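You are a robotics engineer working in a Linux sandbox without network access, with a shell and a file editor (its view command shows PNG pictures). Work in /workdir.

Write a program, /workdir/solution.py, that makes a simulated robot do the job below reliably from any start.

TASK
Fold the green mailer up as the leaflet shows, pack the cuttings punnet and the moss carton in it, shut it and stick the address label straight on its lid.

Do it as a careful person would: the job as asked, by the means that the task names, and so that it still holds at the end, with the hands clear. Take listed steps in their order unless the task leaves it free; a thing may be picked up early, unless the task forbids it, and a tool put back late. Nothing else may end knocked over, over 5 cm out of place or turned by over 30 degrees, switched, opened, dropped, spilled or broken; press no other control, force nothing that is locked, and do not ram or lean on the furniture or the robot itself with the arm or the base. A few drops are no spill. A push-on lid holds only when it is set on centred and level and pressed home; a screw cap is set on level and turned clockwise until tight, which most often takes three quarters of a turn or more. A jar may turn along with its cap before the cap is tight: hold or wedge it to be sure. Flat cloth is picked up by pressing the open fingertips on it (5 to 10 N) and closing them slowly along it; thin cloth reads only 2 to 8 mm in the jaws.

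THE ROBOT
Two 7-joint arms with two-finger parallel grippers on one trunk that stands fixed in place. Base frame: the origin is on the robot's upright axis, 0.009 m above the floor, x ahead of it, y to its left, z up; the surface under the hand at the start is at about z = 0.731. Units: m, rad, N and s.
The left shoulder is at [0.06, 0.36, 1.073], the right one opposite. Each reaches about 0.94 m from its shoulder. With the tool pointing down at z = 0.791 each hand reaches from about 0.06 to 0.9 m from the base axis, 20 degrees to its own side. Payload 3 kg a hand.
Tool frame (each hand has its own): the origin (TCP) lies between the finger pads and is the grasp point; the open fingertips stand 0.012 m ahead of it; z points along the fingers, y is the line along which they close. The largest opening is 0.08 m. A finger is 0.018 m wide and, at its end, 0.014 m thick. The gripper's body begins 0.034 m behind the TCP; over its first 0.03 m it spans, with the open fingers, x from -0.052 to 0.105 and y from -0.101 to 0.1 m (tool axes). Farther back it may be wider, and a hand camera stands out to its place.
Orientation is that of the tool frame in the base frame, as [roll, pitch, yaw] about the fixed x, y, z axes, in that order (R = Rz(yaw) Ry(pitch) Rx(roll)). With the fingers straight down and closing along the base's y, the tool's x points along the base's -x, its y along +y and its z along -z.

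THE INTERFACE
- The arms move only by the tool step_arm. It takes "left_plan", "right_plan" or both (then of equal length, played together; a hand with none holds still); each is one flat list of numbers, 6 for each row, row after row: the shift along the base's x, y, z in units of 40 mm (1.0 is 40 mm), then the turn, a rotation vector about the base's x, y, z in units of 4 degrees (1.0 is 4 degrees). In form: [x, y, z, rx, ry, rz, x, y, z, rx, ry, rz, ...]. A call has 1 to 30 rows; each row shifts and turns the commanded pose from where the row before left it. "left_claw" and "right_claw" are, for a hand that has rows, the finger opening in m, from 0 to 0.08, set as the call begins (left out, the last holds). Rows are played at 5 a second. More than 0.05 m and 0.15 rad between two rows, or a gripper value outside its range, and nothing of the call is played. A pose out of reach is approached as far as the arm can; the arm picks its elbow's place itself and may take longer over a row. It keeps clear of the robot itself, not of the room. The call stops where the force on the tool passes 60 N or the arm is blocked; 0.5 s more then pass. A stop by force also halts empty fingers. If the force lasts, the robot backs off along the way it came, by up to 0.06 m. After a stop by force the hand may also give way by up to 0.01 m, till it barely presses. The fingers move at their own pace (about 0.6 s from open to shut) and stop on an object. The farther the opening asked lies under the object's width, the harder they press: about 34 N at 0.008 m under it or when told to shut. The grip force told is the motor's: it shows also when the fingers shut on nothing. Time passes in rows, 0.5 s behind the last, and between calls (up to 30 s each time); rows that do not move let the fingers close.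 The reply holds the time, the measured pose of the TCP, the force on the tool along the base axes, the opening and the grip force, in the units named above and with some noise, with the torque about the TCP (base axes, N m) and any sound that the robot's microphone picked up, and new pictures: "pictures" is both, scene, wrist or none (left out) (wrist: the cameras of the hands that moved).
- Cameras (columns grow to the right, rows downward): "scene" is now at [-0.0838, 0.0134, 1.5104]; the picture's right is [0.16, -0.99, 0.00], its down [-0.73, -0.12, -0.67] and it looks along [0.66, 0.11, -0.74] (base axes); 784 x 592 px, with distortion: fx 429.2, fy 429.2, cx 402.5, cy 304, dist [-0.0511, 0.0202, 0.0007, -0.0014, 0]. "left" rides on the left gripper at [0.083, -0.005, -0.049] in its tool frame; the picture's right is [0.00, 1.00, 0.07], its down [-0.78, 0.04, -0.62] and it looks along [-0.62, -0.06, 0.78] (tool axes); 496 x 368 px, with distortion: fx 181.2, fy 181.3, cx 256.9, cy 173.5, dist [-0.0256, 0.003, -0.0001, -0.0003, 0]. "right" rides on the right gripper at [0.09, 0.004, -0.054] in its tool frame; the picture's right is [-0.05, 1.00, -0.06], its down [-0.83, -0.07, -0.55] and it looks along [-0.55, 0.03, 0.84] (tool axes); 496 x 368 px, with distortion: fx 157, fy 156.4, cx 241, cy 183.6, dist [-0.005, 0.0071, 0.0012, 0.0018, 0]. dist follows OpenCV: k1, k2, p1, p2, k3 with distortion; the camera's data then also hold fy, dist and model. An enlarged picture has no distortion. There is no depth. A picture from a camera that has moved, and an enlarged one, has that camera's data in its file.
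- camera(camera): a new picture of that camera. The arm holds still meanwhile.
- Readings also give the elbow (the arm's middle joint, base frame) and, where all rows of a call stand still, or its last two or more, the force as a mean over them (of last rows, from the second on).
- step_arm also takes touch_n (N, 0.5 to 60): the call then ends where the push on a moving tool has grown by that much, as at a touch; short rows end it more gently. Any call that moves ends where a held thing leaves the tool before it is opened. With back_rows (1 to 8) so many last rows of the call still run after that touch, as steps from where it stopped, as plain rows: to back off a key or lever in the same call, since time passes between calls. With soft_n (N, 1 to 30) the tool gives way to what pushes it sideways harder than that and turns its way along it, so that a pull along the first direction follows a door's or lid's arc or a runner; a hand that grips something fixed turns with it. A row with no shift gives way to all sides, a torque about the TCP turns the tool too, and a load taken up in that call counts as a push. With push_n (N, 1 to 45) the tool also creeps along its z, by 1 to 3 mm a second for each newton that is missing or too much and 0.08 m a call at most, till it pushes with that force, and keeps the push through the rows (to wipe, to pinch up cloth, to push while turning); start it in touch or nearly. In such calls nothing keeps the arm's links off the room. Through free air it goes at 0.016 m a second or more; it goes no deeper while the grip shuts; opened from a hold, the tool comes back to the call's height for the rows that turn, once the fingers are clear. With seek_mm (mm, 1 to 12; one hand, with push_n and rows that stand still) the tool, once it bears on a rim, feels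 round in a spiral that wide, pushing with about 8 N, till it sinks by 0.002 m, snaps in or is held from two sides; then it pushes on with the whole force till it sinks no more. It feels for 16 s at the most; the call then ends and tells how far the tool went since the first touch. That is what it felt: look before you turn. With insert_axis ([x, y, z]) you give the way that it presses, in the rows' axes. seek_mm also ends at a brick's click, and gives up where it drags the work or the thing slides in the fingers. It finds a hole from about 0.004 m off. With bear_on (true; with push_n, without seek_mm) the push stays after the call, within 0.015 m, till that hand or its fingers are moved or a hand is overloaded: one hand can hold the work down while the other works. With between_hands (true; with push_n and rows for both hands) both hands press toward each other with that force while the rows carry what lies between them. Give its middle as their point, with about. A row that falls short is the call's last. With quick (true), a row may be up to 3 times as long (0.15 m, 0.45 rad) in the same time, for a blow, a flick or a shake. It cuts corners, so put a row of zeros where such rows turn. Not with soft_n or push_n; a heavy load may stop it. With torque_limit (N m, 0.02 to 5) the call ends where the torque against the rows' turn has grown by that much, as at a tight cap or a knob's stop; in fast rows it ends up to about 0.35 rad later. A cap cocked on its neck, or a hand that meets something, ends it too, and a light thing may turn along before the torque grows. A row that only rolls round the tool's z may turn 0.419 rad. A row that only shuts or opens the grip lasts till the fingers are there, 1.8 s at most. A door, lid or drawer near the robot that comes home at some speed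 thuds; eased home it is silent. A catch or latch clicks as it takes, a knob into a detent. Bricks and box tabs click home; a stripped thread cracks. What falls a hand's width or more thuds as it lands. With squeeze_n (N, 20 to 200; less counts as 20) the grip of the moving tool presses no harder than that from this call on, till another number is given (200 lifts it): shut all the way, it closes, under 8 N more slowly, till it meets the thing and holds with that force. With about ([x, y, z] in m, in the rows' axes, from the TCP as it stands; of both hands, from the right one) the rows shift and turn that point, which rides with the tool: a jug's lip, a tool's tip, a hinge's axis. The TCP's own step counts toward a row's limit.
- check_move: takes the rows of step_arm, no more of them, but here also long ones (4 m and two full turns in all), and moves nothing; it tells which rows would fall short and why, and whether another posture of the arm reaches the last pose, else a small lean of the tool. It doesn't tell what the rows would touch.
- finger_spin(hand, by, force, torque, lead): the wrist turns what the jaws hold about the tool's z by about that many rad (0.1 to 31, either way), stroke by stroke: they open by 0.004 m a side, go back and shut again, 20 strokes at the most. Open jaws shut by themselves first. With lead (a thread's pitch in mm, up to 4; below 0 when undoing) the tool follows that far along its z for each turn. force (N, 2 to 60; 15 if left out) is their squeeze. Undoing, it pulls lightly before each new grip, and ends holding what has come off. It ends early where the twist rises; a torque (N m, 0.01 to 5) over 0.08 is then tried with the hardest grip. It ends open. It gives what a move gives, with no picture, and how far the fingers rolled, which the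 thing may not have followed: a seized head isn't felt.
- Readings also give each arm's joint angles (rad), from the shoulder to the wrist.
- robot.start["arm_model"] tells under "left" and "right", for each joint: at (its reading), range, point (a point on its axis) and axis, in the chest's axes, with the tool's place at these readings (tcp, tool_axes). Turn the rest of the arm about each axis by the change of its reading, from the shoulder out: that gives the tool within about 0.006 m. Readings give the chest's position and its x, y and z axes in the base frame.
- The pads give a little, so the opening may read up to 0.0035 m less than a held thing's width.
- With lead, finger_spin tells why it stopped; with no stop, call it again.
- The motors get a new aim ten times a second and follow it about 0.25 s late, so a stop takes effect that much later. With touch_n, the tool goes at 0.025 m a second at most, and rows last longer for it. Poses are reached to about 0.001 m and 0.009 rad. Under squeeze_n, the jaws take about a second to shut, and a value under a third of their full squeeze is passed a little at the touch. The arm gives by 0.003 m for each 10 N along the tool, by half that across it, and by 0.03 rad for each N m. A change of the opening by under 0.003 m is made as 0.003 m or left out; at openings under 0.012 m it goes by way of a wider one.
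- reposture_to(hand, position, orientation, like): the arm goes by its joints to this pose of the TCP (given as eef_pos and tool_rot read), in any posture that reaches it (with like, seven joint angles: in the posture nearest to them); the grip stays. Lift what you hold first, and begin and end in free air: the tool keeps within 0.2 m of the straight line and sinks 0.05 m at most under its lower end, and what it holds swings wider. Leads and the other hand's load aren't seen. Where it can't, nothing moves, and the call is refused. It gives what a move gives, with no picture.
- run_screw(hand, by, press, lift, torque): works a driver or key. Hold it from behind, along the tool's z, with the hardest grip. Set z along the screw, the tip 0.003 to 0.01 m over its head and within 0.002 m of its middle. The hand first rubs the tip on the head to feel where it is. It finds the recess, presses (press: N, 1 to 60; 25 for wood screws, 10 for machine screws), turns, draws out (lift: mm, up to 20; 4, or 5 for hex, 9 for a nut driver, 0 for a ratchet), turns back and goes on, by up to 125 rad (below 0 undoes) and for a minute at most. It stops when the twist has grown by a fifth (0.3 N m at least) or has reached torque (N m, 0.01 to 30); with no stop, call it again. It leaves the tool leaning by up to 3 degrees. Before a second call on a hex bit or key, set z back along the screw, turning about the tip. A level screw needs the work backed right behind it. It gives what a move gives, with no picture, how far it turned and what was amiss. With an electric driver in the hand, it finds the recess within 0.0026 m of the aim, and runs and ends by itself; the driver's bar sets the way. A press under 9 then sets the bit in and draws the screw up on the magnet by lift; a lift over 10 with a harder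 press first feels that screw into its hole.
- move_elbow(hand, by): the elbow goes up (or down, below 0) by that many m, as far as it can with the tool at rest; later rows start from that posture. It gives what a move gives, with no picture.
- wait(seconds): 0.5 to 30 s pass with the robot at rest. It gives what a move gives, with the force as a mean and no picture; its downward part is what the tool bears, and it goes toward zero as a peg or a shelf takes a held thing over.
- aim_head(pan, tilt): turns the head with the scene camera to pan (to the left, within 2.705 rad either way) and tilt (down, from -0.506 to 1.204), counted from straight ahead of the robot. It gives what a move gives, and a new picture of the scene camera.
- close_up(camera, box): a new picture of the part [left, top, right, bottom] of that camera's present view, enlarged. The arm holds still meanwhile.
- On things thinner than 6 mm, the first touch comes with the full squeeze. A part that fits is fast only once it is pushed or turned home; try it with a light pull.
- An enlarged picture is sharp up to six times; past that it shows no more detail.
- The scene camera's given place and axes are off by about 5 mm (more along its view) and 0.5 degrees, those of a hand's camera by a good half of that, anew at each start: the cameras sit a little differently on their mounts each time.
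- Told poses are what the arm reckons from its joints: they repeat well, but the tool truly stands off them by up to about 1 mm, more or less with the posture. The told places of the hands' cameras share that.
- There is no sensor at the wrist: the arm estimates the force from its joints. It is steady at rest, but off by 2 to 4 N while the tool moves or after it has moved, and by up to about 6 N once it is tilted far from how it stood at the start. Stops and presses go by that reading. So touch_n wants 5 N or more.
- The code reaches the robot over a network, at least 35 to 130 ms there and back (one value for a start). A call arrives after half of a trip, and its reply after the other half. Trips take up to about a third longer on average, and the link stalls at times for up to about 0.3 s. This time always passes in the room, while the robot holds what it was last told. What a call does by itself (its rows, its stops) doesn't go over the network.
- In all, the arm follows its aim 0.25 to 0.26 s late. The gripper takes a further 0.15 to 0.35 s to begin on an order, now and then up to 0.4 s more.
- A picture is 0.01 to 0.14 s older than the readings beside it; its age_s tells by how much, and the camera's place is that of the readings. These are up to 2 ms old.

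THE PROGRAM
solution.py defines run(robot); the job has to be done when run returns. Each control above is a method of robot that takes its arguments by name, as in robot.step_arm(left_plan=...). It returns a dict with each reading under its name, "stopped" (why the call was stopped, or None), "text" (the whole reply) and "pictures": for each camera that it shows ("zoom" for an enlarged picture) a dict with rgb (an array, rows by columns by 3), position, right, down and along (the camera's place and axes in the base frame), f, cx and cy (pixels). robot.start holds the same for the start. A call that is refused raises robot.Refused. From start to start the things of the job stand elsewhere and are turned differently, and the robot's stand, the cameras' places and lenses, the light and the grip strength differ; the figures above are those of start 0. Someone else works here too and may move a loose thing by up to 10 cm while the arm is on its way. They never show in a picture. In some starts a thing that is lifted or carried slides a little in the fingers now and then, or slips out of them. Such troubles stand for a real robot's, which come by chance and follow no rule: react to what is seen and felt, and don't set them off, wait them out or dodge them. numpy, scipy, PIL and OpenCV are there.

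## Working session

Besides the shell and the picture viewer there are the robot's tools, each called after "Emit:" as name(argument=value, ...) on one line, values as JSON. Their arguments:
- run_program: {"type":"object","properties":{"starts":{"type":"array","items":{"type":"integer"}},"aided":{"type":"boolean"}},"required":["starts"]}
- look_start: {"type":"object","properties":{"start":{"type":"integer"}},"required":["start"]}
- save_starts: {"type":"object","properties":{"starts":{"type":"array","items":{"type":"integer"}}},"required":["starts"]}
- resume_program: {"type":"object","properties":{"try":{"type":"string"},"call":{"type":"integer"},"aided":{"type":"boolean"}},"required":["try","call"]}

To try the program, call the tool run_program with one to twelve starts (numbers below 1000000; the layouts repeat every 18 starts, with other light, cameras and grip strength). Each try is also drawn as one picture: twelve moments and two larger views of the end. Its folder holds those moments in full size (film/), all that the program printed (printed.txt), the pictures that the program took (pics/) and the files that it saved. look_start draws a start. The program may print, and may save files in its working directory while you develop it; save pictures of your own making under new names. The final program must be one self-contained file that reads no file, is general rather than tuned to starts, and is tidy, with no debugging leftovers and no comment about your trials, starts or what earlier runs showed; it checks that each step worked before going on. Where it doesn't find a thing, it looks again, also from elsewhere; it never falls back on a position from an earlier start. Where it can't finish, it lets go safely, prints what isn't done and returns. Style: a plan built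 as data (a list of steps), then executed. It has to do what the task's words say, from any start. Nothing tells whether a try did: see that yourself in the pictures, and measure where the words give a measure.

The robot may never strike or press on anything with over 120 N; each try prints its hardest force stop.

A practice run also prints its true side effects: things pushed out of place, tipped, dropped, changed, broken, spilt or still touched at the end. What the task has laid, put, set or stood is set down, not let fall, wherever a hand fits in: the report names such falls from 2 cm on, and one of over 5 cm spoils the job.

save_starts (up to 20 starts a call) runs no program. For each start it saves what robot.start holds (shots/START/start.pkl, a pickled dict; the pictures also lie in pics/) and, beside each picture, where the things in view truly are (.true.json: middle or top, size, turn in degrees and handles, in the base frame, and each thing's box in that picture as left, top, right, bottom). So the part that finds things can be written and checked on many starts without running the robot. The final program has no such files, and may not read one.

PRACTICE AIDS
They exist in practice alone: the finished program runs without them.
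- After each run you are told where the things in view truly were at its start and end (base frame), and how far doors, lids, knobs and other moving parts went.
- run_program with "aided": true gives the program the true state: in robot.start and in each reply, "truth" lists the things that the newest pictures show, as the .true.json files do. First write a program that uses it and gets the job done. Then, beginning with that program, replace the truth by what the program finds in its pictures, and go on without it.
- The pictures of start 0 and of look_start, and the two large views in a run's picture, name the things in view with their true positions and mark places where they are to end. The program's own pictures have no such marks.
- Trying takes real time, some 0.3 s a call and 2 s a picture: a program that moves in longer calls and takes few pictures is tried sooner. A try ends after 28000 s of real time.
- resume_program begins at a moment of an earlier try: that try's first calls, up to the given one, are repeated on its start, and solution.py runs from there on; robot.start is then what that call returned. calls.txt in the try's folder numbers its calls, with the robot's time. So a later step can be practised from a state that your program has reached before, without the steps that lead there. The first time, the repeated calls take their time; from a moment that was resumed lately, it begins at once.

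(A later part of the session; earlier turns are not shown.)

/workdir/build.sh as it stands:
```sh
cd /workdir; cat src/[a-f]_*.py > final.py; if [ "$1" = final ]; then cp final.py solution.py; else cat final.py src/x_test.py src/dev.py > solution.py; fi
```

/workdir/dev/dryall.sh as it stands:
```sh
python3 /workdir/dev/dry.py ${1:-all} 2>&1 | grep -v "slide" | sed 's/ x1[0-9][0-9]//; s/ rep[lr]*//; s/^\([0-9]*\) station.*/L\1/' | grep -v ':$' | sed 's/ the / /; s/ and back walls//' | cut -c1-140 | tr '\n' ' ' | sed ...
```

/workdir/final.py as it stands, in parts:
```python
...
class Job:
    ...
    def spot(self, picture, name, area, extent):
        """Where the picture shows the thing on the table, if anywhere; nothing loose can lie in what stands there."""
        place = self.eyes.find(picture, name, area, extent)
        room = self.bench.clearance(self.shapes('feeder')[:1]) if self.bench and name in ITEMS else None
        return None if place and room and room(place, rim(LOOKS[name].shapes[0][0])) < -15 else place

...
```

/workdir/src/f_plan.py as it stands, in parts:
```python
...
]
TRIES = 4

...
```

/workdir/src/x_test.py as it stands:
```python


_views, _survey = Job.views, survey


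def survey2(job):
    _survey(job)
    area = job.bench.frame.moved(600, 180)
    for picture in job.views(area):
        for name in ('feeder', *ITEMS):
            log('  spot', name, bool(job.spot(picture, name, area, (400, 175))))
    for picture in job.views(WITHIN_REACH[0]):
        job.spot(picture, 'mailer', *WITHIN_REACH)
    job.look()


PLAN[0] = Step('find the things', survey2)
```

Emit:
run_program(starts=[1021,167,160], aided=true)

```text
start 1021: the program ran to its end; ended at 73 s after 55 calls; force stops 0; side effects: none; picture: runs/083_start1021/film.png
truly, at the start (base frame, m): green mailer middle [0.552, 0.223, 0.736], turned -63.0 degrees; cuttings punnet middle [0.489, -0.305, 0.745], turned 80.0 degrees; green mailer inside top [0.555, 0.225, 0.737], turned -63.0 degrees; moss carton middle [0.484, -0.133, 0.742], turned -157.0 degrees; address label middle [0.601, -0.138, 0.809], turned -72.0 degrees; label feeder middle [0.644, -0.124, 0.772], turned -72.0 degrees; green mailer left back ear middle [0.576, 0.356, 0.736], turned to 0.0 degrees (shut 90.0, open 0.0); green mailer back wall middle [0.626, 0.261, 0.736], turned to -0.0 degrees (shut 90.0, open 0.0); green mailer left outer wall middle [0.498, 0.33, 0.736], turned to -0.0 degrees (shut 90.0, open 0.0); green mailer left lid wing middle [0.653, 0.386, 0.736], turned to 0.0 degrees (shut 90.0, open 0.0); green mailer lid middle [0.699, 0.297, 0.736], turned to -0.0 degrees (shut 90.0, open 0.0); green mailer left wall top middle [0.482, 0.361, 0.736], turned to -0.0 degrees (shut 90.0, open 0.0); green mailer left inner wall middle [0.467, 0.391, 0.736], turned to -0.0 degrees (shut 90.0, open 0.0); green mailer right back ear middle [0.673, 0.164, 0.736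], turned to 0.0 degrees (shut 90.0, open 0.0); green mailer left front ear middle [0.431, 0.282, 0.736], turned to -0.0 degrees (shut 90.0, open 0.0); green mailer front wall middle [0.478, 0.186, 0.736], turned to 0.0 degrees (shut 90.0, open 0.0)
truly, at the end (base frame, m): green mailer middle [0.552, 0.223, 0.736], turned -63.0 degrees; cuttings punnet middle [0.489, -0.305, 0.745], turned 80.0 degrees; green mailer inside top [0.556, 0.225, 0.737], turned -63.0 degrees; moss carton middle [0.484, -0.133, 0.742], turned -157.0 degrees; address label middle [0.601, -0.138, 0.809], turned -72.0 degrees; clear pane middle [0.538, -0.578, 0.791], turned -79.0 degrees; clear pane middle [0.505, -0.585, 0.791], turned -79.0 degrees; corner post middle [0.661, -0.478, 0.803], turned -97.0 degrees; clear pane middle [0.468, -0.592, 0.791], turned -79.0 degrees; corner post middle [0.656, -0.515, 0.803], turned -97.0 degrees; corner post middle [0.652, -0.552, 0.803], turned -97.0 degrees; clear pane middle [0.428, -0.601, 0.791], turned -79.0 degrees; corner post middle [0.647, -0.589, 0.803], turned -97.0 degrees; green mailer left inner wall middle [0.467, 0.391, 0.736], turned to -0.0 degrees (shut 90.0, open 0.0); green mailer left wall top middle [0.482, 0.361, 0.736], turned to -0.0 degrees (shut 90.0, open 0.0); green mailer left outer wall middle [0.498, 0.33, 0.736], turned to 0.0 degrees (shut 90.0, open 0.0)
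truly, parts that move: green mailer left back ear turns from 90 (shut) to 0 (open) degrees: 0 at the start, 0 to 0 on the way, 0 at the end; green mailer back wall turns from 90 (shut) to 0 (open) degrees: -0 at the start, -0 to -0 on the way, -0 at the end; green mailer left outer wall turns from 90 (shut) to 0 (open) degrees: -0 at the start, -0 to -0 on the way, 0 at the end; green mailer left lid wing turns from 90 (shut) to 0 (open) degrees: 0 at the start, 0 to 0 on the way, 0 at the end; green mailer lid turns from 90 (shut) to 0 (open) degrees: -0 at the start, -0 to -0 on the way, 0 at the end; green mailer left wall top turns from 90 (shut) to 0 (open) degrees: -0 at the start, -0 to -0 on the way, -0 at the end; green mailer left inner wall turns from 90 (shut) to 0 (open) degrees: -0 at the start, -0 to -0 on the way, -0 at the end; green mailer right back ear turns from 90 (shut) to 0 (open) degrees: 0 at the start, 0 to 0 on the way, 0 at the end
The mailer is folded, packed, shut and labelled.

start 167: the program ran to its end; ended at 141 s after 82 calls; force stops 0; side effects: none; picture: runs/083_start167/film.png
truly, at the start (base frame, m): green mailer middle [0.608, 0.361, 0.736], turned -168.0 degrees; cuttings punnet middle [0.576, 0.036, 0.745], turned -162.0 degrees; green mailer inside top [0.609, 0.357, 0.737], turned -168.0 degrees; moss carton middle [0.51, -0.251, 0.743], turned -84.0 degrees; address label middle [0.543, -0.083, 0.81], turned -71.0 degrees; green mailer front wall middle [0.591, 0.442, 0.736], turned to 0.0 degrees (shut 90.0, open 0.0); green mailer right outer wall middle [0.491, 0.336, 0.736], turned to -0.0 degrees (shut 90.0, open 0.0); green mailer back wall middle [0.626, 0.28, 0.736], turned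 to -0.0 degrees (shut 90.0, open 0.0); green mailer right front ear middle [0.486, 0.418, 0.736], turned to -0.0 degrees (shut 90.0, open 0.0); green mailer right back ear middle [0.52, 0.259, 0.736], turned to 0.0 degrees (shut 90.0, open 0.0); label feeder middle [0.586, -0.068, 0.772], turned -71.0 degrees; green mailer right wall top middle [0.457, 0.328, 0.736], turned to -0.0 degrees (shut 90.0, open 0.0); green mailer left outer wall middle [0.725, 0.387, 0.736], turned to -0.0 degrees (shut 90.0, open 0.0); green mailer left front ear middle [0.696, 0.464, 0.736], turned to -0.0 degrees (shut 90.0, open 0.0); green mailer right inner wall middle [0.424, 0.321, 0.736], turned to -0.0 degrees (shut 90.0, open 0.0); green mailer left back ear middle [0.731, 0.304, 0.736], turned to 0.0 degrees (shut 90.0, open 0.0)
truly, at the end (base frame, m): green mailer middle [0.607, 0.388, 0.736], turned -172.0 degrees; cuttings punnet middle [0.437, -0.126, 0.745], turned 74.0 degrees; green mailer inside top [0.608, 0.384, 0.737], turned -172.0 degrees; moss carton middle [0.51, -0.251, 0.743], turned -84.0 degrees; address label middle [0.543, -0.083, 0.81], turned -71.0 degrees; clear pane middle [0.507, -0.448, 0.79], turned -116.0 degrees; clear pane middle [0.47, -0.43, 0.79], turned -116.0 degrees; clear pane middle [0.54, -0.464, 0.79], turned -116.0 degrees; clear pane middle [0.572, -0.48, 0.79], turned -116.0 degrees; corner post middle [0.648, -0.487, 0.801], turned -107.0 degrees; corner post middle [0.659, -0.452, 0.801], turned -107.0 degrees; corner post middle [0.637, -0.522, 0.801], turned -107.0 degrees; corner post middle [0.67, -0.417, 0.801], turned -107.0 degrees; pane holder middle [0.521, -0.455, 0.747], turned -116.0 degrees; green mailer right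 front ear middle [0.489, 0.454, 0.736], turned to 0.0 degrees (shut 90.0, open 0.0); green mailer right outer wall middle [0.488, 0.371, 0.736], turned to 0.0 degrees (shut 90.0, open 0.0)
truly, parts that move: green mailer front wall turns from 90 (shut) to 0 (open) degrees: 0 at the start, 0 to 0 on the way, 0 at the end; green mailer right outer wall turns from 90 (shut) to 0 (open) degrees: -0 at the start, -0 to -0 on the way, 0 at the end; green mailer back wall turns from 90 (shut) to 0 (open) degrees: -0 at the start, -0 to -0 on the way, 0 at the end; green mailer right front ear turns from 90 (shut) to 0 (open) degrees: -0 at the start, -0 to -0 on the way, 0 at the end; green mailer right back ear turns from 90 (shut) to 0 (open) degrees: 0 at the start, 0 to 0 on the way, 0 at the end; green mailer right wall top turns from 90 (shut) to 0 (open) degrees: -0 at the start, -0 to -0 on the way, 0 at the end; green mailer left outer wall turns from 90 (shut) to 0 (open) degrees: -0 at the start, -0 to -0 on the way, 0 at the end; green mailer left front ear turns from 90 (shut) to 0 (open) degrees: -0 at the start, -0 to -0 on the way, 0 at the end
The mailer is folded, packed, shut and labelled.

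start 160: the program ran to its end; ended at 98 s after 73 calls; force stops 0; side effects: none; picture: runs/083_start160/film.png
truly, at the start (base frame, m): green mailer middle [0.567, 0.185, 0.741], turned -114.0 degrees; cuttings punnet middle [0.538, -0.174, 0.75], turned 27.0 degrees; green mailer inside top [0.571, 0.183, 0.742], turned -114.0 degrees; moss carton middle [0.483, -0.404, 0.748], turned -122.0 degrees; address label middle [0.566, -0.281, 0.815], turned -89.0 degrees; label feeder middle [0.611, -0.28, 0.777], turned -89.0 degrees; green mailer front wall middle [0.492, 0.219, 0.741], turned to 0.0 degrees (shut 90.0, open 0.0); green mailer back wall middle [0.643, 0.15, 0.741], turned to -0.0 degrees (shut 90.0, open 0.0); green mailer left outer wall middle [0.617, 0.294, 0.741], turned to -0.0 degrees (shut 90.0, open 0.0); green mailer left front ear middle [0.537, 0.316, 0.741], turned to -0.0 degrees (shut 90.0, open 0.0); green mailer left back ear middle [0.686, 0.249, 0.741], turned to 0.0 degrees (shut 90.0, open 0.0); green mailer left wall top middle [0.631, 0.326, 0.741], turned to -0.0 degrees (shut 90.0, open 0.0); green mailer right outer wall middle [0.518, 0.075, 0.741], turned to -0.0 degrees (shut 90.0, open 0.0); mailer leaflet middle [0.776, -0.332, 0.881], turned -94.0 degrees; green mailer right front ear middle [0.449, 0.12, 0.741], turned to -0.0 degrees (shut 90.0, open 0.0); green mailer right back ear middle [0.597, 0.053, 0.741], turned to 0.0 degrees (shut 90.0, open 0.0)
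truly, at the end (base frame, m): green mailer middle [0.567, 0.184, 0.741], turned -114.0 degrees; cuttings punnet middle [0.492, -0.174, 0.75], turned -3.0 degrees; green mailer inside top [0.571, 0.183, 0.742], turned -114.0 degrees; moss carton middle [0.483, -0.404, 0.748], turned -122.0 degrees; address label middle [0.566, -0.281, 0.815], turned -89.0 degrees; corner post middle [0.608, -0.566, 0.808], turned -59.0 degrees; corner post middle [0.628, -0.598, 0.808], turned -59.0 degrees; clear pane middle [0.479, -0.644, 0.796], turned -97.0 degrees; clear pane middle [0.438, -0.638, 0.796], turned -97.0 degrees; clear pane middle [0.516, -0.648, 0.796], turned -97.0 degrees; clear pane middle [0.553, -0.653, 0.796], turned -97.0 degrees; label feeder middle [0.611, -0.28, 0.777], turned -89.0 degrees; corner post middle [0.647, -0.629, 0.808], turned -59.0 degrees; green mailer left front ear middle [0.538, 0.316, 0.741], turned to 0.0 degrees (shut 90.0, open 0.0); mailer leaflet middle [0.776, -0.332, 0.881], turned -94.0 degrees; green mailer left inner wall middle [0.645, 0.356, 0.741], turned to -0.0 degrees (shut 90.0, open 0.0)
truly, parts that move: green mailer front wall turns from 90 (shut) to 0 (open) degrees: 0 at the start, 0 to 0 on the way, 0 at the end; green mailer back wall turns from 90 (shut) to 0 (open) degrees: -0 at the start, -0 to -0 on the way, -0 at the end; green mailer left outer wall turns from 90 (shut) to 0 (open) degrees: -0 at the start, -0 to -0 on the way, 0 at the end; green mailer left front ear turns from 90 (shut) to 0 (open) degrees: -0 at the start, -0 to -0 on the way, 0 at the end; green mailer left back ear turns from 90 (shut) to 0 (open) degrees: 0 at the start, 0 to 0 on the way, 0 at the end; green mailer left wall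 top turns from 90 (shut) to 0 (open) degrees: -0 at the start, -0 to -0 on the way, -0 at the end; green mailer right outer wall turns from 90 (shut) to 0 (open) degrees: -0 at the start, -0 to -0 on the way, 0 at the end; green mailer right front ear turns from 90 (shut) to 0 (open) degrees: -0 at the start, -0 to -0 on the way, 0 at the end
The mailer is folded, packed, shut and labelled.
```

```bash
cd /workdir && : > src/x_test.py; for s in 1021 167 160; do grep -v spot runs/083_start$s/log.txt | sed 's/^[0-9]* [0-9]*s *//; s/find //; s/True//; s/  */ /g' | cut -c1-60 | tr '\n' '|'; grep -c "spot.*False" runs/083_start$s/log.txt; done
```

```text
STEP 0 the things | before: 0 0|mailer 001_scene [11. -2.] 0|calib 0.93 (array([-0.5, -0.8, 0.5]), -0.2)|feeder 005_scene [-2. -0.] -1|punnet 006_scene [-0. 4.] 1|carton 007_scene [-2. 0.] -1|feeder 009_scene [-2. -0.] -1|punnet 009_scene [1. 5.] 1|carton 009_scene [-2. 0.] 0|feeder 011_scene [-1. -0.] 0|punnet 011_scene [1. 5.] 1|carton 011_scene [-1. 0.] 0|feeder 013_right [-3. 4.] -1|punnet 013_right [-2. 2.] -1|carton 013_right [-4. -2.] 0|mailer 014_scene [-2. 0.] 0|mailer 016_scene [-2. 0.] 0|mailer 018_left [-3. 3.] 0|look 019 0.76 d=-1.4,0.1,0.2 |STEP 1 choose where to work | before: 2 3|STEP 2 make room at the punnet | before: 0 0|STEP 3 make room at the carton | before: 0 0|!! The mailer is folded, packed, shut and labelled.|END|0
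STEP 0 the things | before: 0 0|mailer 001_scene [-14. -3.] 0|calib 0.88 (array([-0.1, 0.3, 0.5]), 0.1)|feeder 005_scene [-2. -0.] -1|punnet 006_scene [-4. -1.] 0|carton 007_scene [-0. 2.] 0|feeder 009_scene [-2. 0.] 0|punnet 009_scene [-4. -1.] 0|carton 009_scene [-1. 2.] 0|feeder 011_scene [-1. -1.] 0|punnet 011_scene [-3. 0.] 0|carton 011_scene [0. 2.] 0|feeder 013_right [3. 1.] -1|punnet 013_right [-5. 2.] 0|carton 013_right [4. 2.] 0|mailer 014_scene [-1. -1.] 0|mailer 016_scene [-1. -1.] 0|mailer 018_left [ 2. -1.] 0|look 019 0.71 d=0.3,0.1,-0.1 |STEP 1 choose where to work | before: 3 5|STEP 2 make room at the punnet | before: 0 0|punnet 022_right False|punnet 023_scene [-4. -1.] 0|punnet 024_right False|punnet 025_right [-3. -4.] -2|STEP 3 make room at the carton | before: 3 10|!! The mailer is folded, packed, shut and labelled.|END|0
STEP 0 the things | before: 0 0|mailer 001_scene [ 12. -24.] 0|calib 0.90 (array([0.1, 0.6, 0.9]), -0.3)|feeder 005_scene [-2. -3.] -1|punnet 006_scene [-1. 0.] 0|carton 007_scene [-2. -4.] -1|feeder 009_scene [-2. -3.] 0|punnet 009_scene [-0. 0.] 0|carton 009_scene [-1. -4.] -1|feeder 011_scene [-2. -2.] 0|punnet 011_scene [-1. 0.] 0|carton 011_scene [-1. -3.] -1|feeder 013_right [ 1. -5.] -1|punnet 013_right [ 4. -1.] 0|carton 013_right [ 3. -3.] -1|mailer 014_scene [ 4. -3.] 0|mailer 016_scene [ 4. -3.] 0|mailer 018_left [ 1. -0.] 0|look 019 0.91 d=0.7,-0.8,0.2 |STEP 1 choose where to work | before: 4 2|STEP 2 make room at the punnet | before: 0 0|punnet 022_right [-2. 1.] 0|punnet 023_right [-1. 2.] -1|STEP 3 make room at the carton | before: 3 8|!! The mailer is folded, packed, shut and labelled.|END|0
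```

```bash
cd /workdir && sed -i 's/^TRIES = 4/TRIES = 6/' src/f_plan.py && sh dev/dryall.sh 4,5 && sh build.sh final && awk 'length>128' solution.py | wc -l && wc -l solution.py && (python3 -m pyflakes solution.py 2>&1 | head) ; grep -n "open(\|pickle\|truth\|print(" solution.py
```

```text
L4 make room at carton: feeder(4,block) fold right ears in: feeder(9,body) L5 make room at punnet: feeder(7,block) 12s cpu 
0
1684 solution.py
python3.13: No module named pyflakes
1657:            print('The %s hand is hindered: %s' % (hand, trouble))
1671:            print('Could not %s: %s' % (step.name, trouble))
1681:            print('Not done: ' + ', '.join(left.name for left in PLAN[index:]) + '.')
1684:    print('The mailer is folded, packed, shut and labelled.')
```

Emit:
run_program(starts=[180,186,188,189,192,194,185,184,196,190,193,195])

```text
start 180: the program ran to its end; ended at 1058 s after 638 calls; force stops 0; side effects: none; picture: runs/084_start180/film.png
truly, at the start (base frame, m): green mailer middle [0.658, 0.362, 0.733], turned 142.0 degrees; cuttings punnet middle [0.589, -0.063, 0.742], turned 52.0 degrees; green mailer inside top [0.656, 0.359, 0.734], turned 142.0 degrees; moss carton middle [0.621, -0.229, 0.74], turned -178.0 degrees; address label middle [0.699, -0.026, 0.807], turned -78.0 degrees; green mailer right back ear middle [0.523, 0.363, 0.733], turned to 0.0 degrees (shut 90.0, open 0.0); green mailer right lid wing middle [0.478, 0.293, 0.733], turned to 0.0 degrees (shut 90.0, open 0.0); green mailer back wall middle [0.607, 0.296, 0.733], turned to -0.0 degrees (shut 90.0, open 0.0); green mailer lid middle [0.558, 0.232, 0.733], turned to -0.0 degrees (shut 90.0, open 0.0); green mailer right outer wall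 middle [0.563, 0.435, 0.733], turned to -0.0 degrees (shut 90.0, open 0.0); green mailer right wall top middle [0.536, 0.456, 0.733], turned to -0.0 degrees (shut 90.0, open 0.0); green mailer right inner wall middle [0.509, 0.477, 0.733], turned to -0.0 degrees (shut 90.0, open 0.0); green mailer tuck flap middle [0.51, 0.17, 0.733], turned to -0.0 degrees (shut 90.0, open 0.0); green mailer right front ear middle [0.623, 0.492, 0.733], turned to -0.0 degrees (shut 90.0, open 0.0); green mailer left lid wing middle [0.637, 0.171, 0.733], turned to 0.0 degrees (shut 90.0, open 0.0); green mailer left back ear middle [0.693, 0.231, 0.733], turned to 0.0 degrees (shut 90.0, open 0.0)
truly, at the end (base frame, m): green mailer middle [0.513, 0.16, 0.733], turned -77.0 degrees; address label middle [0.518, 0.14, 0.795], turned -77.0 degrees; clear pane middle [0.652, -0.432, 0.789], turned -47.0 degrees; light switch rocker middle [0.867, 0.434, 1.184], turned to 7.0 degrees (shut -7.0, open 7.0); green mailer left wall top middle [0.495, 0.243, 0.795], turned to 94.2 degrees (shut 90.0, open 0.0); clear pane middle [0.682, -0.404, 0.789], turned -47.0 degrees; clear pane middle [0.71, -0.378, 0.789], turned -47.0 degrees; green mailer left outer wall middle [0.494, 0.247, 0.764], turned to 89.6 degrees (shut 90.0, open 0.0); green mailer left lid wing middle [0.499, 0.232, 0.771], turned to 98.6 degrees (shut 90.0, open 0.0); green mailer left inner wall middle [0.495, 0.24, 0.765], turned to 85.2 degrees (shut 90.0, open 0.0); green mailer left front ear middle [0.466, 0.237, 0.763], turned to 89.5 degrees (shut 90.0, open 0.0); clear pane middle [0.738, -0.352, 0.789], turned -47.0 degrees; pane holder middle [0.695, -0.392, 0.744], turned -47.0 degrees; green mailer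 lid middle [0.514, 0.16, 0.793], turned to 91.5 degrees (shut 90.0, open 0.0)
truly, parts that move: green mailer right back ear turns from 90 (shut) to 0 (open) degrees: 0 at the start, -23.9 to 152.6 on the way, 89.4 at the end; green mailer right lid wing turns from 90 (shut) to 0 (open) degrees: 0 at the start, 0 to 165.5 on the way, 97.1 at the end; green mailer back wall turns from 90 (shut) to 0 (open) degrees: -0 at the start, -0 to 146.3 on the way, 91.1 at the end; green mailer lid turns from 90 (shut) to 0 (open) degrees: -0 at the start, -87.4 to 91.5 on the way, 91.5 at the end; green mailer right outer wall turns from 90 (shut) to 0 (open) degrees: -0 at the start, -0.9 to 90.4 on the way, 89.6 at the end; green mailer right wall top turns from 90 (shut) to 0 (open) degrees: -0 at the start, -0.3 to 92.8 on the way, 88.3 at the end; green mailer right inner wall turns from 90 (shut) to 0 (open) degrees: -0 at the start, -0 to 110.5 on the way, 91 at the end; green mailer tuck flap turns from 90 (shut) to 0 (open) degrees: -0 at the start, -0 to 115.5 on the way, 88.1 at the end
The mailer is folded, packed, shut and labelled.

start 186: the program ran to its end; ended at 1046 s after 630 calls; force stops 0; side effects: none; picture: runs/084_start186/film.png
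truly, at the start (base frame, m): green mailer middle [0.575, 0.301, 0.751], turned -103.0 degrees; cuttings punnet middle [0.467, 0.021, 0.76], turned -71.0 degrees; green mailer inside top [0.579, 0.3, 0.752], turned -103.0 degrees; moss carton middle [0.635, -0.192, 0.758], turned 95.0 degrees; address label middle [0.586, -0.029, 0.825], turned -77.0 degrees; green mailer front wall middle [0.494, 0.32, 0.751], turned to 0.0 degrees (shut 90.0, open 0.0); green mailer right front ear middle [0.471, 0.215, 0.751], turned to -0.0 degrees (shut 90.0, open 0.0); green mailer left front ear middle [0.52, 0.424, 0.751], turned to -0.0 degrees (shut 90.0, open 0.0); green mailer right outer wall middle [0.547, 0.184, 0.751], turned to -0.0 degrees (shut 90.0, open 0.0); green mailer right wall top middle [0.539, 0.15, 0.751], turned to -0.0 degrees (shut 90.0, open 0.0); label feeder middle [0.63, -0.019, 0.787], turned -77.0 degrees; green mailer left outer wall middle [0.602, 0.417, 0.751], turned to -0.0 degrees (shut 90.0, open 0.0); green mailer right inner wall middle [0.531, 0.117, 0.751], turned to -0.0 degrees (shut 90.0, open 0.0); green mailer back wall middle [0.656, 0.282, 0.751], turned to -0.0 degrees (shut 90.0, open 0.0); green mailer left wall top middle [0.61, 0.451, 0.751], turned to -0.0 degrees (shut 90.0, open 0.0); green mailer right back ear middle [0.629, 0.177, 0.751], turned to 0.0 degrees (shut 90.0, open 0.0)
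truly, at the end (base frame, m): green mailer middle [0.459, 0.205, 0.751], turned -81.0 degrees; address label middle [0.465, 0.185, 0.813], turned -82.0 degrees; light switch rocker middle [0.824, 0.425, 1.202], turned to 7.0 degrees (shut -7.0, open 7.0); clear pane middle [0.62, -0.415, 0.805], turned -106.0 degrees; green mailer left wall top middle [0.446, 0.289, 0.814], turned to 94.8 degrees (shut 90.0, open 0.0); clear pane middle [0.656, -0.425, 0.805], turned -106.0 degrees; clear pane middle [0.695, -0.436, 0.805], turned -106.0 degrees; green mailer left lid wing middle [0.449, 0.278, 0.789], turned to 97.0 degrees (shut 90.0, open 0.0); green mailer left outer wall middle [0.445, 0.292, 0.783], turned to 89.6 degrees (shut 90.0, open 0.0); green mailer left inner wall middle [0.447, 0.285, 0.783], turned to 84.5 degrees (shut 90.0, open 0.0); green mailer left front ear middle [0.417, 0.284, 0.781], turned to 89.5 degrees (shut 90.0, open 0.0); green mailer lid middle [0.459, 0.205, 0.812], turned to 91.5 degrees (shut 90.0, open 0.0); clear pane middle [0.73, -0.446, 0.805], turned -106.0 degrees; pane holder middle [0.675, -0.431, 0.762], turned -106.0 degrees; green mailer back wall middle [0.509, 0.212, 0.782], turned to 91.1 degrees (shut 90.0, open 0.0); green mailer tuck flap middle [0.41, 0.197, 0.781], turned to 88.1 degrees (shut 90.0, open 0.0)
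truly, parts that move: green mailer front wall turns from 90 (shut) to 0 (open) degrees: 0 at the start, 0 to 143.6 on the way, 89.3 at the end; green mailer right front ear turns from 90 (shut) to 0 (open) degrees: -0 at the start, -14.9 to 152.5 on the way, 89.4 at the end; green mailer left front ear turns from 90 (shut) to 0 (open) degrees: -0 at the start, -14.9 to 154.3 on the way, 89.5 at the end; green mailer right outer wall turns from 90 (shut) to 0 (open) degrees: -0 at the start, -1.3 to 90.4 on the way, 89.6 at the end; green mailer right wall top turns from 90 (shut) to 0 (open) degrees: -0 at the start, -0.3 to 98 on the way, 89.7 at the end; green mailer left outer wall turns from 90 (shut) to 0 (open) degrees: -0 at the start, -2 to 90.4 on the way, 89.6 at the end; green mailer right inner wall turns from 90 (shut) to 0 (open) degrees: -0 at the start, -0 to 110.2 on the way, 89.6 at the end; green mailer back wall turns from 90 (shut) to 0 (open) degrees: -0 at the start, -0 to 146.6 on the way, 91.1 at the end
The mailer is folded, packed, shut and labelled.

start 188: the program ran to its end; ended at 1083 s after 642 calls; force stops 0; side effects: none; picture: runs/084_start188/film.png
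truly, at the start (base frame, m): green mailer middle [0.573, 0.37, 0.734], turned 31.0 degrees; cuttings punnet middle [0.488, 0.037, 0.743], turned 1.0 degrees; green mailer inside top [0.571, 0.373, 0.735], turned 31.0 degrees; moss carton middle [0.493, -0.136, 0.741], turned 11.0 degrees; address label middle [0.612, 0.047, 0.808], turned -92.0 degrees; label feeder middle [0.657, 0.046, 0.77], turned -92.0 degrees; mailer leaflet middle [0.823, -0.086, 0.874], turned -86.0 degrees; green mailer left back ear middle [0.439, 0.384, 0.734], turned to 0.0 degrees (shut 90.0, open 0.0); green mailer left lid wing middle [0.402, 0.459, 0.734], turned to 0.0 degrees (shut 90.0, open 0.0); green mailer back wall middle [0.53, 0.441, 0.734], turned to -0.0 degrees (shut 90.0, open 0.0); green mailer lid middle [0.488, 0.511, 0.734], turned to -0.0 degrees (shut 90.0, open 0.0); green mailer left outer wall middle [0.47, 0.308, 0.734], turned to -0.0 degrees (shut 90.0, open 0.0); green mailer left wall top middle [0.441, 0.29, 0.734], turned to -0.0 degrees (shut 90.0, open 0.0); green mailer left inner wall middle [0.412, 0.272, 0.734], turned to -0.0 degrees (shut 90.0, open 0.0); green mailer tuck flap middle [0.448, 0.577, 0.734], turned to -0.0 degrees (shut 90.0, open 0.0); green mailer left front ear middle [0.523, 0.244, 0.734], turned to -0.0 degrees (shut 90.0, open 0.0)
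truly, at the end (base frame, m): green mailer middle [0.477, 0.235, 0.734], turned -88.0 degrees; address label middle [0.477, 0.216, 0.796], turned -88.0 degrees; clear pane middle [0.515, -0.428, 0.785], turned -80.0 degrees; clear pane middle [0.481, -0.434, 0.785], turned -80.0 degrees; clear pane middle [0.553, -0.422, 0.785], turned -80.0 degrees; green mailer left wall top middle [0.473, 0.32, 0.797], turned to 94.2 degrees (shut 90.0, open 0.0); clear pane middle [0.583, -0.417, 0.785], turned -80.0 degrees; light switch rocker middle [0.857, 0.432, 1.185], turned to 7.0 degrees (shut -7.0, open 7.0); green mailer left lid wing middle [0.475, 0.309, 0.772], turned to 97.4 degrees (shut 90.0, open 0.0); green mailer left outer wall middle [0.473, 0.323, 0.766], turned to 89.6 degrees (shut 90.0, open 0.0); corner post middle [0.648, -0.334, 0.796], turned -55.0 degrees; corner post middle [0.668, -0.362, 0.796], turned -55.0 degrees; corner post middle [0.628, -0.305, 0.796], turned -55.0 degrees; green mailer left inner wall middle [0.473, 0.316, 0.766], turned to 85.2 degrees (shut 90.0, open 0.0); pane holder middle [0.534, -0.425, 0.744], turned -80.0 degrees; green mailer left front ear middle [0.444, 0.319, 0.764], turned to 89.5 degrees (shut 90.0, open 0.0)
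truly, parts that move: green mailer left back ear turns from 90 (shut) to 0 (open) degrees: 0 at the start, -23.3 to 150 on the way, 89.5 at the end; green mailer left lid wing turns from 90 (shut) to 0 (open) degrees: 0 at the start, 0 to 163.8 on the way, 97.4 at the end; green mailer back wall turns from 90 (shut) to 0 (open) degrees: -0 at the start, -0 to 146.3 on the way, 91.1 at the end; green mailer lid turns from 90 (shut) to 0 (open) degrees: -0 at the start, -88.1 to 91.5 on the way, 91.5 at the end; green mailer left outer wall turns from 90 (shut) to 0 (open) degrees: -0 at the start, -2 to 90.4 on the way, 89.6 at the end; green mailer left wall top turns from 90 (shut) to 0 (open) degrees: -0 at the start, -0.4 to 99.3 on the way, 94.2 at the end; green mailer left inner wall turns from 90 (shut) to 0 (open) degrees: -0 at the start, -0 to 100 on the way, 85.2 at the end; green mailer tuck flap turns from 90 (shut) to 0 (open) degrees: -0 at the start, -0 to 115.6 on the way, 88.1 at the end
The mailer is folded, packed, shut and labelled.

start 189: the program ran to its end; ended at 1093 s after 683 calls; force stops 0; side effects: none; picture: runs/084_start189/film.png
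truly, at the start (base frame, m): green mailer middle [0.603, 0.159, 0.744], turned 151.0 degrees; cuttings punnet middle [0.427, -0.384, 0.753], turned 6.0 degrees; green mailer inside top [0.601, 0.156, 0.745], turned 151.0 degrees; moss carton middle [0.389, -0.173, 0.75], turned 57.0 degrees; address label middle [0.472, -0.237, 0.818], turned -121.0 degrees; mailer leaflet middle [0.698, -0.364, 0.884], turned -94.0 degrees; label feeder middle [0.51, -0.26, 0.78], turned -121.0 degrees; light switch rocker middle [0.819, 0.152, 1.195], turned to 7.0 degrees (shut -7.0, open 7.0); green mailer front wall middle [0.643, 0.232, 0.744], turned to 0.0 degrees (shut 90.0, open 0.0); green mailer back wall middle [0.562, 0.087, 0.744], turned to -0.0 degrees (shut 90.0, open 0.0); green mailer right outer wall middle [0.498, 0.217, 0.744], turned to -0.0 degrees (shut 90.0, open 0.0); green mailer right front ear middle [0.548, 0.283, 0.744], turned to -0.0 degrees (shut 90.0, open 0.0); green mailer right back ear middle [0.469, 0.14, 0.744], turned to 0.0 degrees (shut 90.0, open 0.0); green mailer right wall top middle [0.467, 0.234, 0.744], turned to -0.0 degrees (shut 90.0, open 0.0); green mailer left outer wall middle [0.708, 0.101, 0.744], turned to -0.0 degrees (shut 90.0, open 0.0); green mailer left front ear middle [0.736, 0.178, 0.744], turned to -0.0 degrees (shut 90.0, open 0.0)
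truly, at the end (base frame, m): green mailer middle [0.431, 0.149, 0.744], turned -96.0 degrees; address label middle [0.431, 0.129, 0.806], turned -97.0 degrees; corner post middle [0.546, -0.58, 0.808], turned -94.0 degrees; mailer leaflet middle [0.698, -0.364, 0.884], turned -94.0 degrees; clear pane middle [0.448, -0.567, 0.797], turned -66.0 degrees; clear pane middle [0.419, -0.58, 0.797], turned -66.0 degrees; corner post middle [0.544, -0.616, 0.808], turned -94.0 degrees; clear pane middle [0.383, -0.596, 0.797], turned -66.0 degrees; green mailer left wall top middle [0.44, 0.234, 0.807], turned to 94.8 degrees (shut 90.0, open 0.0); corner post middle [0.541, -0.652, 0.808], turned -94.0 degrees; label feeder middle [0.51, -0.26, 0.78], turned -121.0 degrees; clear pane middle [0.35, -0.611, 0.797], turned -66.0 degrees; corner post middle [0.539, -0.687, 0.808], turned -94.0 degrees; green mailer left outer wall middle [0.44, 0.237, 0.776], turned to 89.6 degrees (shut 90.0, open 0.0); green mailer left lid wing middle [0.44, 0.223, 0.782], turned to 96.4 degrees (shut 90.0, open 0.0); pane holder middle [0.401, -0.588, 0.754], turned -66.0 degrees
truly, parts that move: light switch rocker turns from -7 (shut) to 7 (open) degrees: 7 at the start, 7 to 7 on the way, 7 at the end; green mailer front wall turns from 90 (shut) to 0 (open) degrees: 0 at the start, 0 to 143.4 on the way, 89.4 at the end; green mailer back wall turns from 90 (shut) to 0 (open) degrees: -0 at the start, -0 to 146.3 on the way, 91 at the end; green mailer right outer wall turns from 90 (shut) to 0 (open) degrees: -0 at the start, -2 to 90.4 on the way, 89.6 at the end; green mailer right front ear turns from 90 (shut) to 0 (open) degrees: -0 at the start, -14.4 to 150.8 on the way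, 89.4 at the end; green mailer right back ear turns from 90 (shut) to 0 (open) degrees: 0 at the start, -23.4 to 154 on the way, 89.4 at the end; green mailer right wall top turns from 90 (shut) to 0 (open) degrees: -0 at the start, -0.4 to 94.3 on the way, 90.5 at the end; green mailer left outer wall turns from 90 (shut) to 0 (open) degrees: -0 at the start, -2 to 90.4 on the way, 89.6 at the end
The mailer is folded, packed, shut and labelled.

start 192: the program ran to its end; ended at 987 s after 605 calls; force stops 0; side effects: none; picture: runs/084_start192/film.png
truly, at the start (base frame, m): green mailer middle [0.545, 0.142, 0.74], turned 19.0 degrees; cuttings punnet middle [0.349, -0.137, 0.75], turned -64.0 degrees; green mailer inside top [0.544, 0.146, 0.742], turned 19.0 degrees; moss carton middle [0.497, -0.303, 0.747], turned 22.0 degrees; address label middle [0.483, -0.06, 0.814], turned -102.0 degrees; mailer leaflet middle [0.684, -0.268, 0.88], turned -97.0 degrees; light switch rocker middle [0.827, 0.205, 1.191], turned to 7.0 degrees (shut -7.0, open 7.0); green mailer right lid wing middle [0.585, 0.33, 0.74], turned to 0.0 degrees (shut 90.0, open 0.0); green mailer right back ear middle [0.619, 0.254, 0.74], turned to 0.0 degrees (shut 90.0, open 0.0); green mailer lid middle [0.491, 0.297, 0.74], turned to -0.0 degrees (shut 90.0, open 0.0); green mailer back wall middle [0.517, 0.22, 0.74], turned to -0.0 degrees (shut 90.0, open 0.0); green mailer right outer wall middle [0.658, 0.182, 0.74], turned to -0.0 degrees (shut 90.0, open 0.0); green mailer right wall top middle [0.691, 0.193, 0.74], turned to -0.0 degrees (shut 90.0, open 0.0); green mailer tuck flap middle [0.465, 0.37, 0.74], turned to -0.0 degrees (shut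 90.0, open 0.0); label feeder middle [0.527, -0.069, 0.776], turned -102.0 degrees; green mailer right inner wall middle [0.723, 0.204, 0.74], turned to -0.0 degrees (shut 90.0, open 0.0)
truly, at the end (base frame, m): green mailer middle [0.47, 0.226, 0.74], turned -97.0 degrees; address label middle [0.466, 0.207, 0.802], turned -97.0 degrees; corner post middle [0.513, -0.529, 0.807], turned -89.0 degrees; corner post middle [0.514, -0.566, 0.807], turned -89.0 degrees; clear pane middle [0.434, -0.522, 0.795], turned -76.0 degrees; green mailer left wall top middle [0.481, 0.31, 0.803], turned to 94.4 degrees (shut 90.0, open 0.0); clear pane middle [0.398, -0.531, 0.795], turned -76.0 degrees; corner post middle [0.514, -0.603, 0.807], turned -89.0 degrees; clear pane middle [0.362, -0.54, 0.795], turned -76.0 degrees; green mailer left lid wing middle [0.481, 0.299, 0.778], turned to 97.8 degrees (shut 90.0, open 0.0); green mailer left outer wall middle [0.482, 0.314, 0.772], turned to 89.6 degrees (shut 90.0, open 0.0); green mailer left inner wall middle [0.481, 0.307, 0.772], turned to 85.0 degrees (shut 90.0, open 0.0); green mailer left front ear middle [0.452, 0.314, 0.77], turned to 89.5 degrees (shut 90.0, open 0.0); corner post middle [0.515, -0.64, 0.807], turned -89.0 degrees; mailer leaflet middle [0.684, -0.268, 0.88], turned -97.0 degrees; green mailer lid middle [0.471, 0.226, 0.801], turned to 91.5 degrees (shut 90.0, open 0.0)
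truly, parts that move: light switch rocker turns from -7 (shut) to 7 (open) degrees: 7 at the start, 7 to 7 on the way, 7 at the end; green mailer right lid wing turns from 90 (shut) to 0 (open) degrees: 0 at the start, 0 to 172 on the way, 98.4 at the end; green mailer right back ear turns from 90 (shut) to 0 (open) degrees: 0 at the start, -24.2 to 150.7 on the way, 89.5 at the end; green mailer lid turns from 90 (shut) to 0 (open) degrees: -0 at the start, -86.6 to 91.5 on the way, 91.5 at the end; green mailer back wall turns from 90 (shut) to 0 (open) degrees: -0 at the start, -0 to 146.6 on the way, 91.2 at the end; green mailer right outer wall turns from 90 (shut) to 0 (open) degrees: -0 at the start, -1.8 to 90.4 on the way, 89.6 at the end; green mailer right wall top turns from 90 (shut) to 0 (open) degrees: -0 at the start, -0.4 to 98.7 on the way, 89.9 at the end; green mailer tuck flap turns from 90 (shut) to 0 (open) degrees: -0 at the start, -0 to 114.9 on the way, 88.1 at the end
The mailer is folded, packed, shut and labelled.

start 194: the program ran to its end; ended at 1076 s after 616 calls; force stops 0; side effects: none; picture: runs/084_start194/film.png
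truly, at the start (base frame, m): green mailer middle [0.447, 0.318, 0.749], turned -45.0 degrees; cuttings punnet middle [0.58, -0.101, 0.758], turned -164.0 degrees; green mailer inside top [0.45, 0.321, 0.75], turned -45.0 degrees; moss carton middle [0.454, 0.01, 0.756], turned 116.0 degrees; address label middle [0.554, 0.048, 0.823], turned -90.0 degrees; green mailer left lid wing middle [0.491, 0.506, 0.749], turned to 0.0 degrees (shut 90.0, open 0.0); green mailer left back ear middle [0.428, 0.452, 0.749], turned to 0.0 degrees (shut 90.0, open 0.0); green mailer lid middle [0.562, 0.435, 0.749], turned to -0.0 degrees (shut 90.0, open 0.0); green mailer back wall middle [0.505, 0.377, 0.749], turned to -0.0 degrees (shut 90.0, open 0.0); green mailer tuck flap middle [0.617, 0.491, 0.749], turned to -0.0 degrees (shut 90.0, open 0.0); mailer leaflet middle [0.815, -0.022, 0.889], turned -81.0 degrees; green mailer left outer wall middle [0.361, 0.403, 0.749], turned to -0.0 degrees (shut 90.0, open 0.0); green mailer left wall top middle [0.337, 0.427, 0.749], turned to -0.0 degrees (shut 90.0, open 0.0); green mailer right lid wing middle [0.634, 0.365, 0.749], turned to 0.0 degrees (shut 90.0, open 0.0); green mailer left inner wall middle [0.312, 0.451, 0.749], turned to -0.0 degrees (shut 90.0, open 0.0); corner post middle [0.736, -0.296, 0.814], turned -94.0 degrees
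truly, at the end (base frame, m): green mailer middle [0.475, 0.24, 0.749], turned -87.0 degrees; address label middle [0.474, 0.221, 0.811], turned -87.0 degrees; green mailer left wall top middle [0.47, 0.325, 0.812], turned to 94.7 degrees (shut 90.0, open 0.0); clear pane middle [0.562, -0.346, 0.803], turned -115.0 degrees; clear pane middle [0.53, -0.331, 0.803], turned -115.0 degrees; clear pane middle [0.599, -0.363, 0.803], turned -115.0 degrees; clear pane middle [0.628, -0.376, 0.803], turned -115.0 degrees; green mailer left lid wing middle [0.472, 0.314, 0.787], turned to 97.3 degrees (shut 90.0, open 0.0); green mailer left outer wall middle [0.47, 0.329, 0.781], turned to 89.6 degrees (shut 90.0, open 0.0); green mailer left inner wall middle [0.471, 0.322, 0.781], turned to 84.6 degrees (shut 90.0, open 0.0); green mailer left front ear middle [0.441, 0.324, 0.779], turned to 89.4 degrees (shut 90.0, open 0.0); green mailer lid middle [0.475, 0.24, 0.81], turned to 91.5 degrees (shut 90.0, open 0.0); pane holder middle [0.581, -0.355, 0.76], turned -115.0 degrees; corner post middle [0.728, -0.404, 0.814], turned -94.0 degrees; corner post middle [0.731, -0.368, 0.814], turned -94.0 degrees; green mailer back wall middle [0.526, 0.243, 0.781], turned to 91.2 degrees (shut 90.0, open 0.0)
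truly, parts that move: green mailer left lid wing turns from 90 (shut) to 0 (open) degrees: 0 at the start, 0 to 164.5 on the way, 97.3 at the end; green mailer left back ear turns from 90 (shut) to 0 (open) degrees: 0 at the start, -22.8 to 150.5 on the way, 89.5 at the end; green mailer lid turns from 90 (shut) to 0 (open) degrees: -0 at the start, -86.5 to 91.5 on the way, 91.5 at the end; green mailer back wall turns from 90 (shut) to 0 (open) degrees: -0 at the start, -0 to 146.4 on the way, 91.2 at the end; green mailer tuck flap turns from 90 (shut) to 0 (open) degrees: -0 at the start, -0 to 115.1 on the way, 88.1 at the end; green mailer left outer wall turns from 90 (shut) to 0 (open) degrees: -0 at the start, -2 to 90.4 on the way, 89.6 at the end; green mailer left wall top turns from 90 (shut) to 0 (open) degrees: -0 at the start, -0.4 to 99.2 on the way, 94.7 at the end; green mailer right lid wing turns from 90 (shut) to 0 (open) degrees: 0 at the start, 0 to 165.3 on the way, 97.8 at the end
The mailer is folded, packed, shut and labelled.

start 185: the program ran to its end; ended at 1423 s after 751 calls; force stops 0; side effects: none; picture: runs/084_start185/film.png
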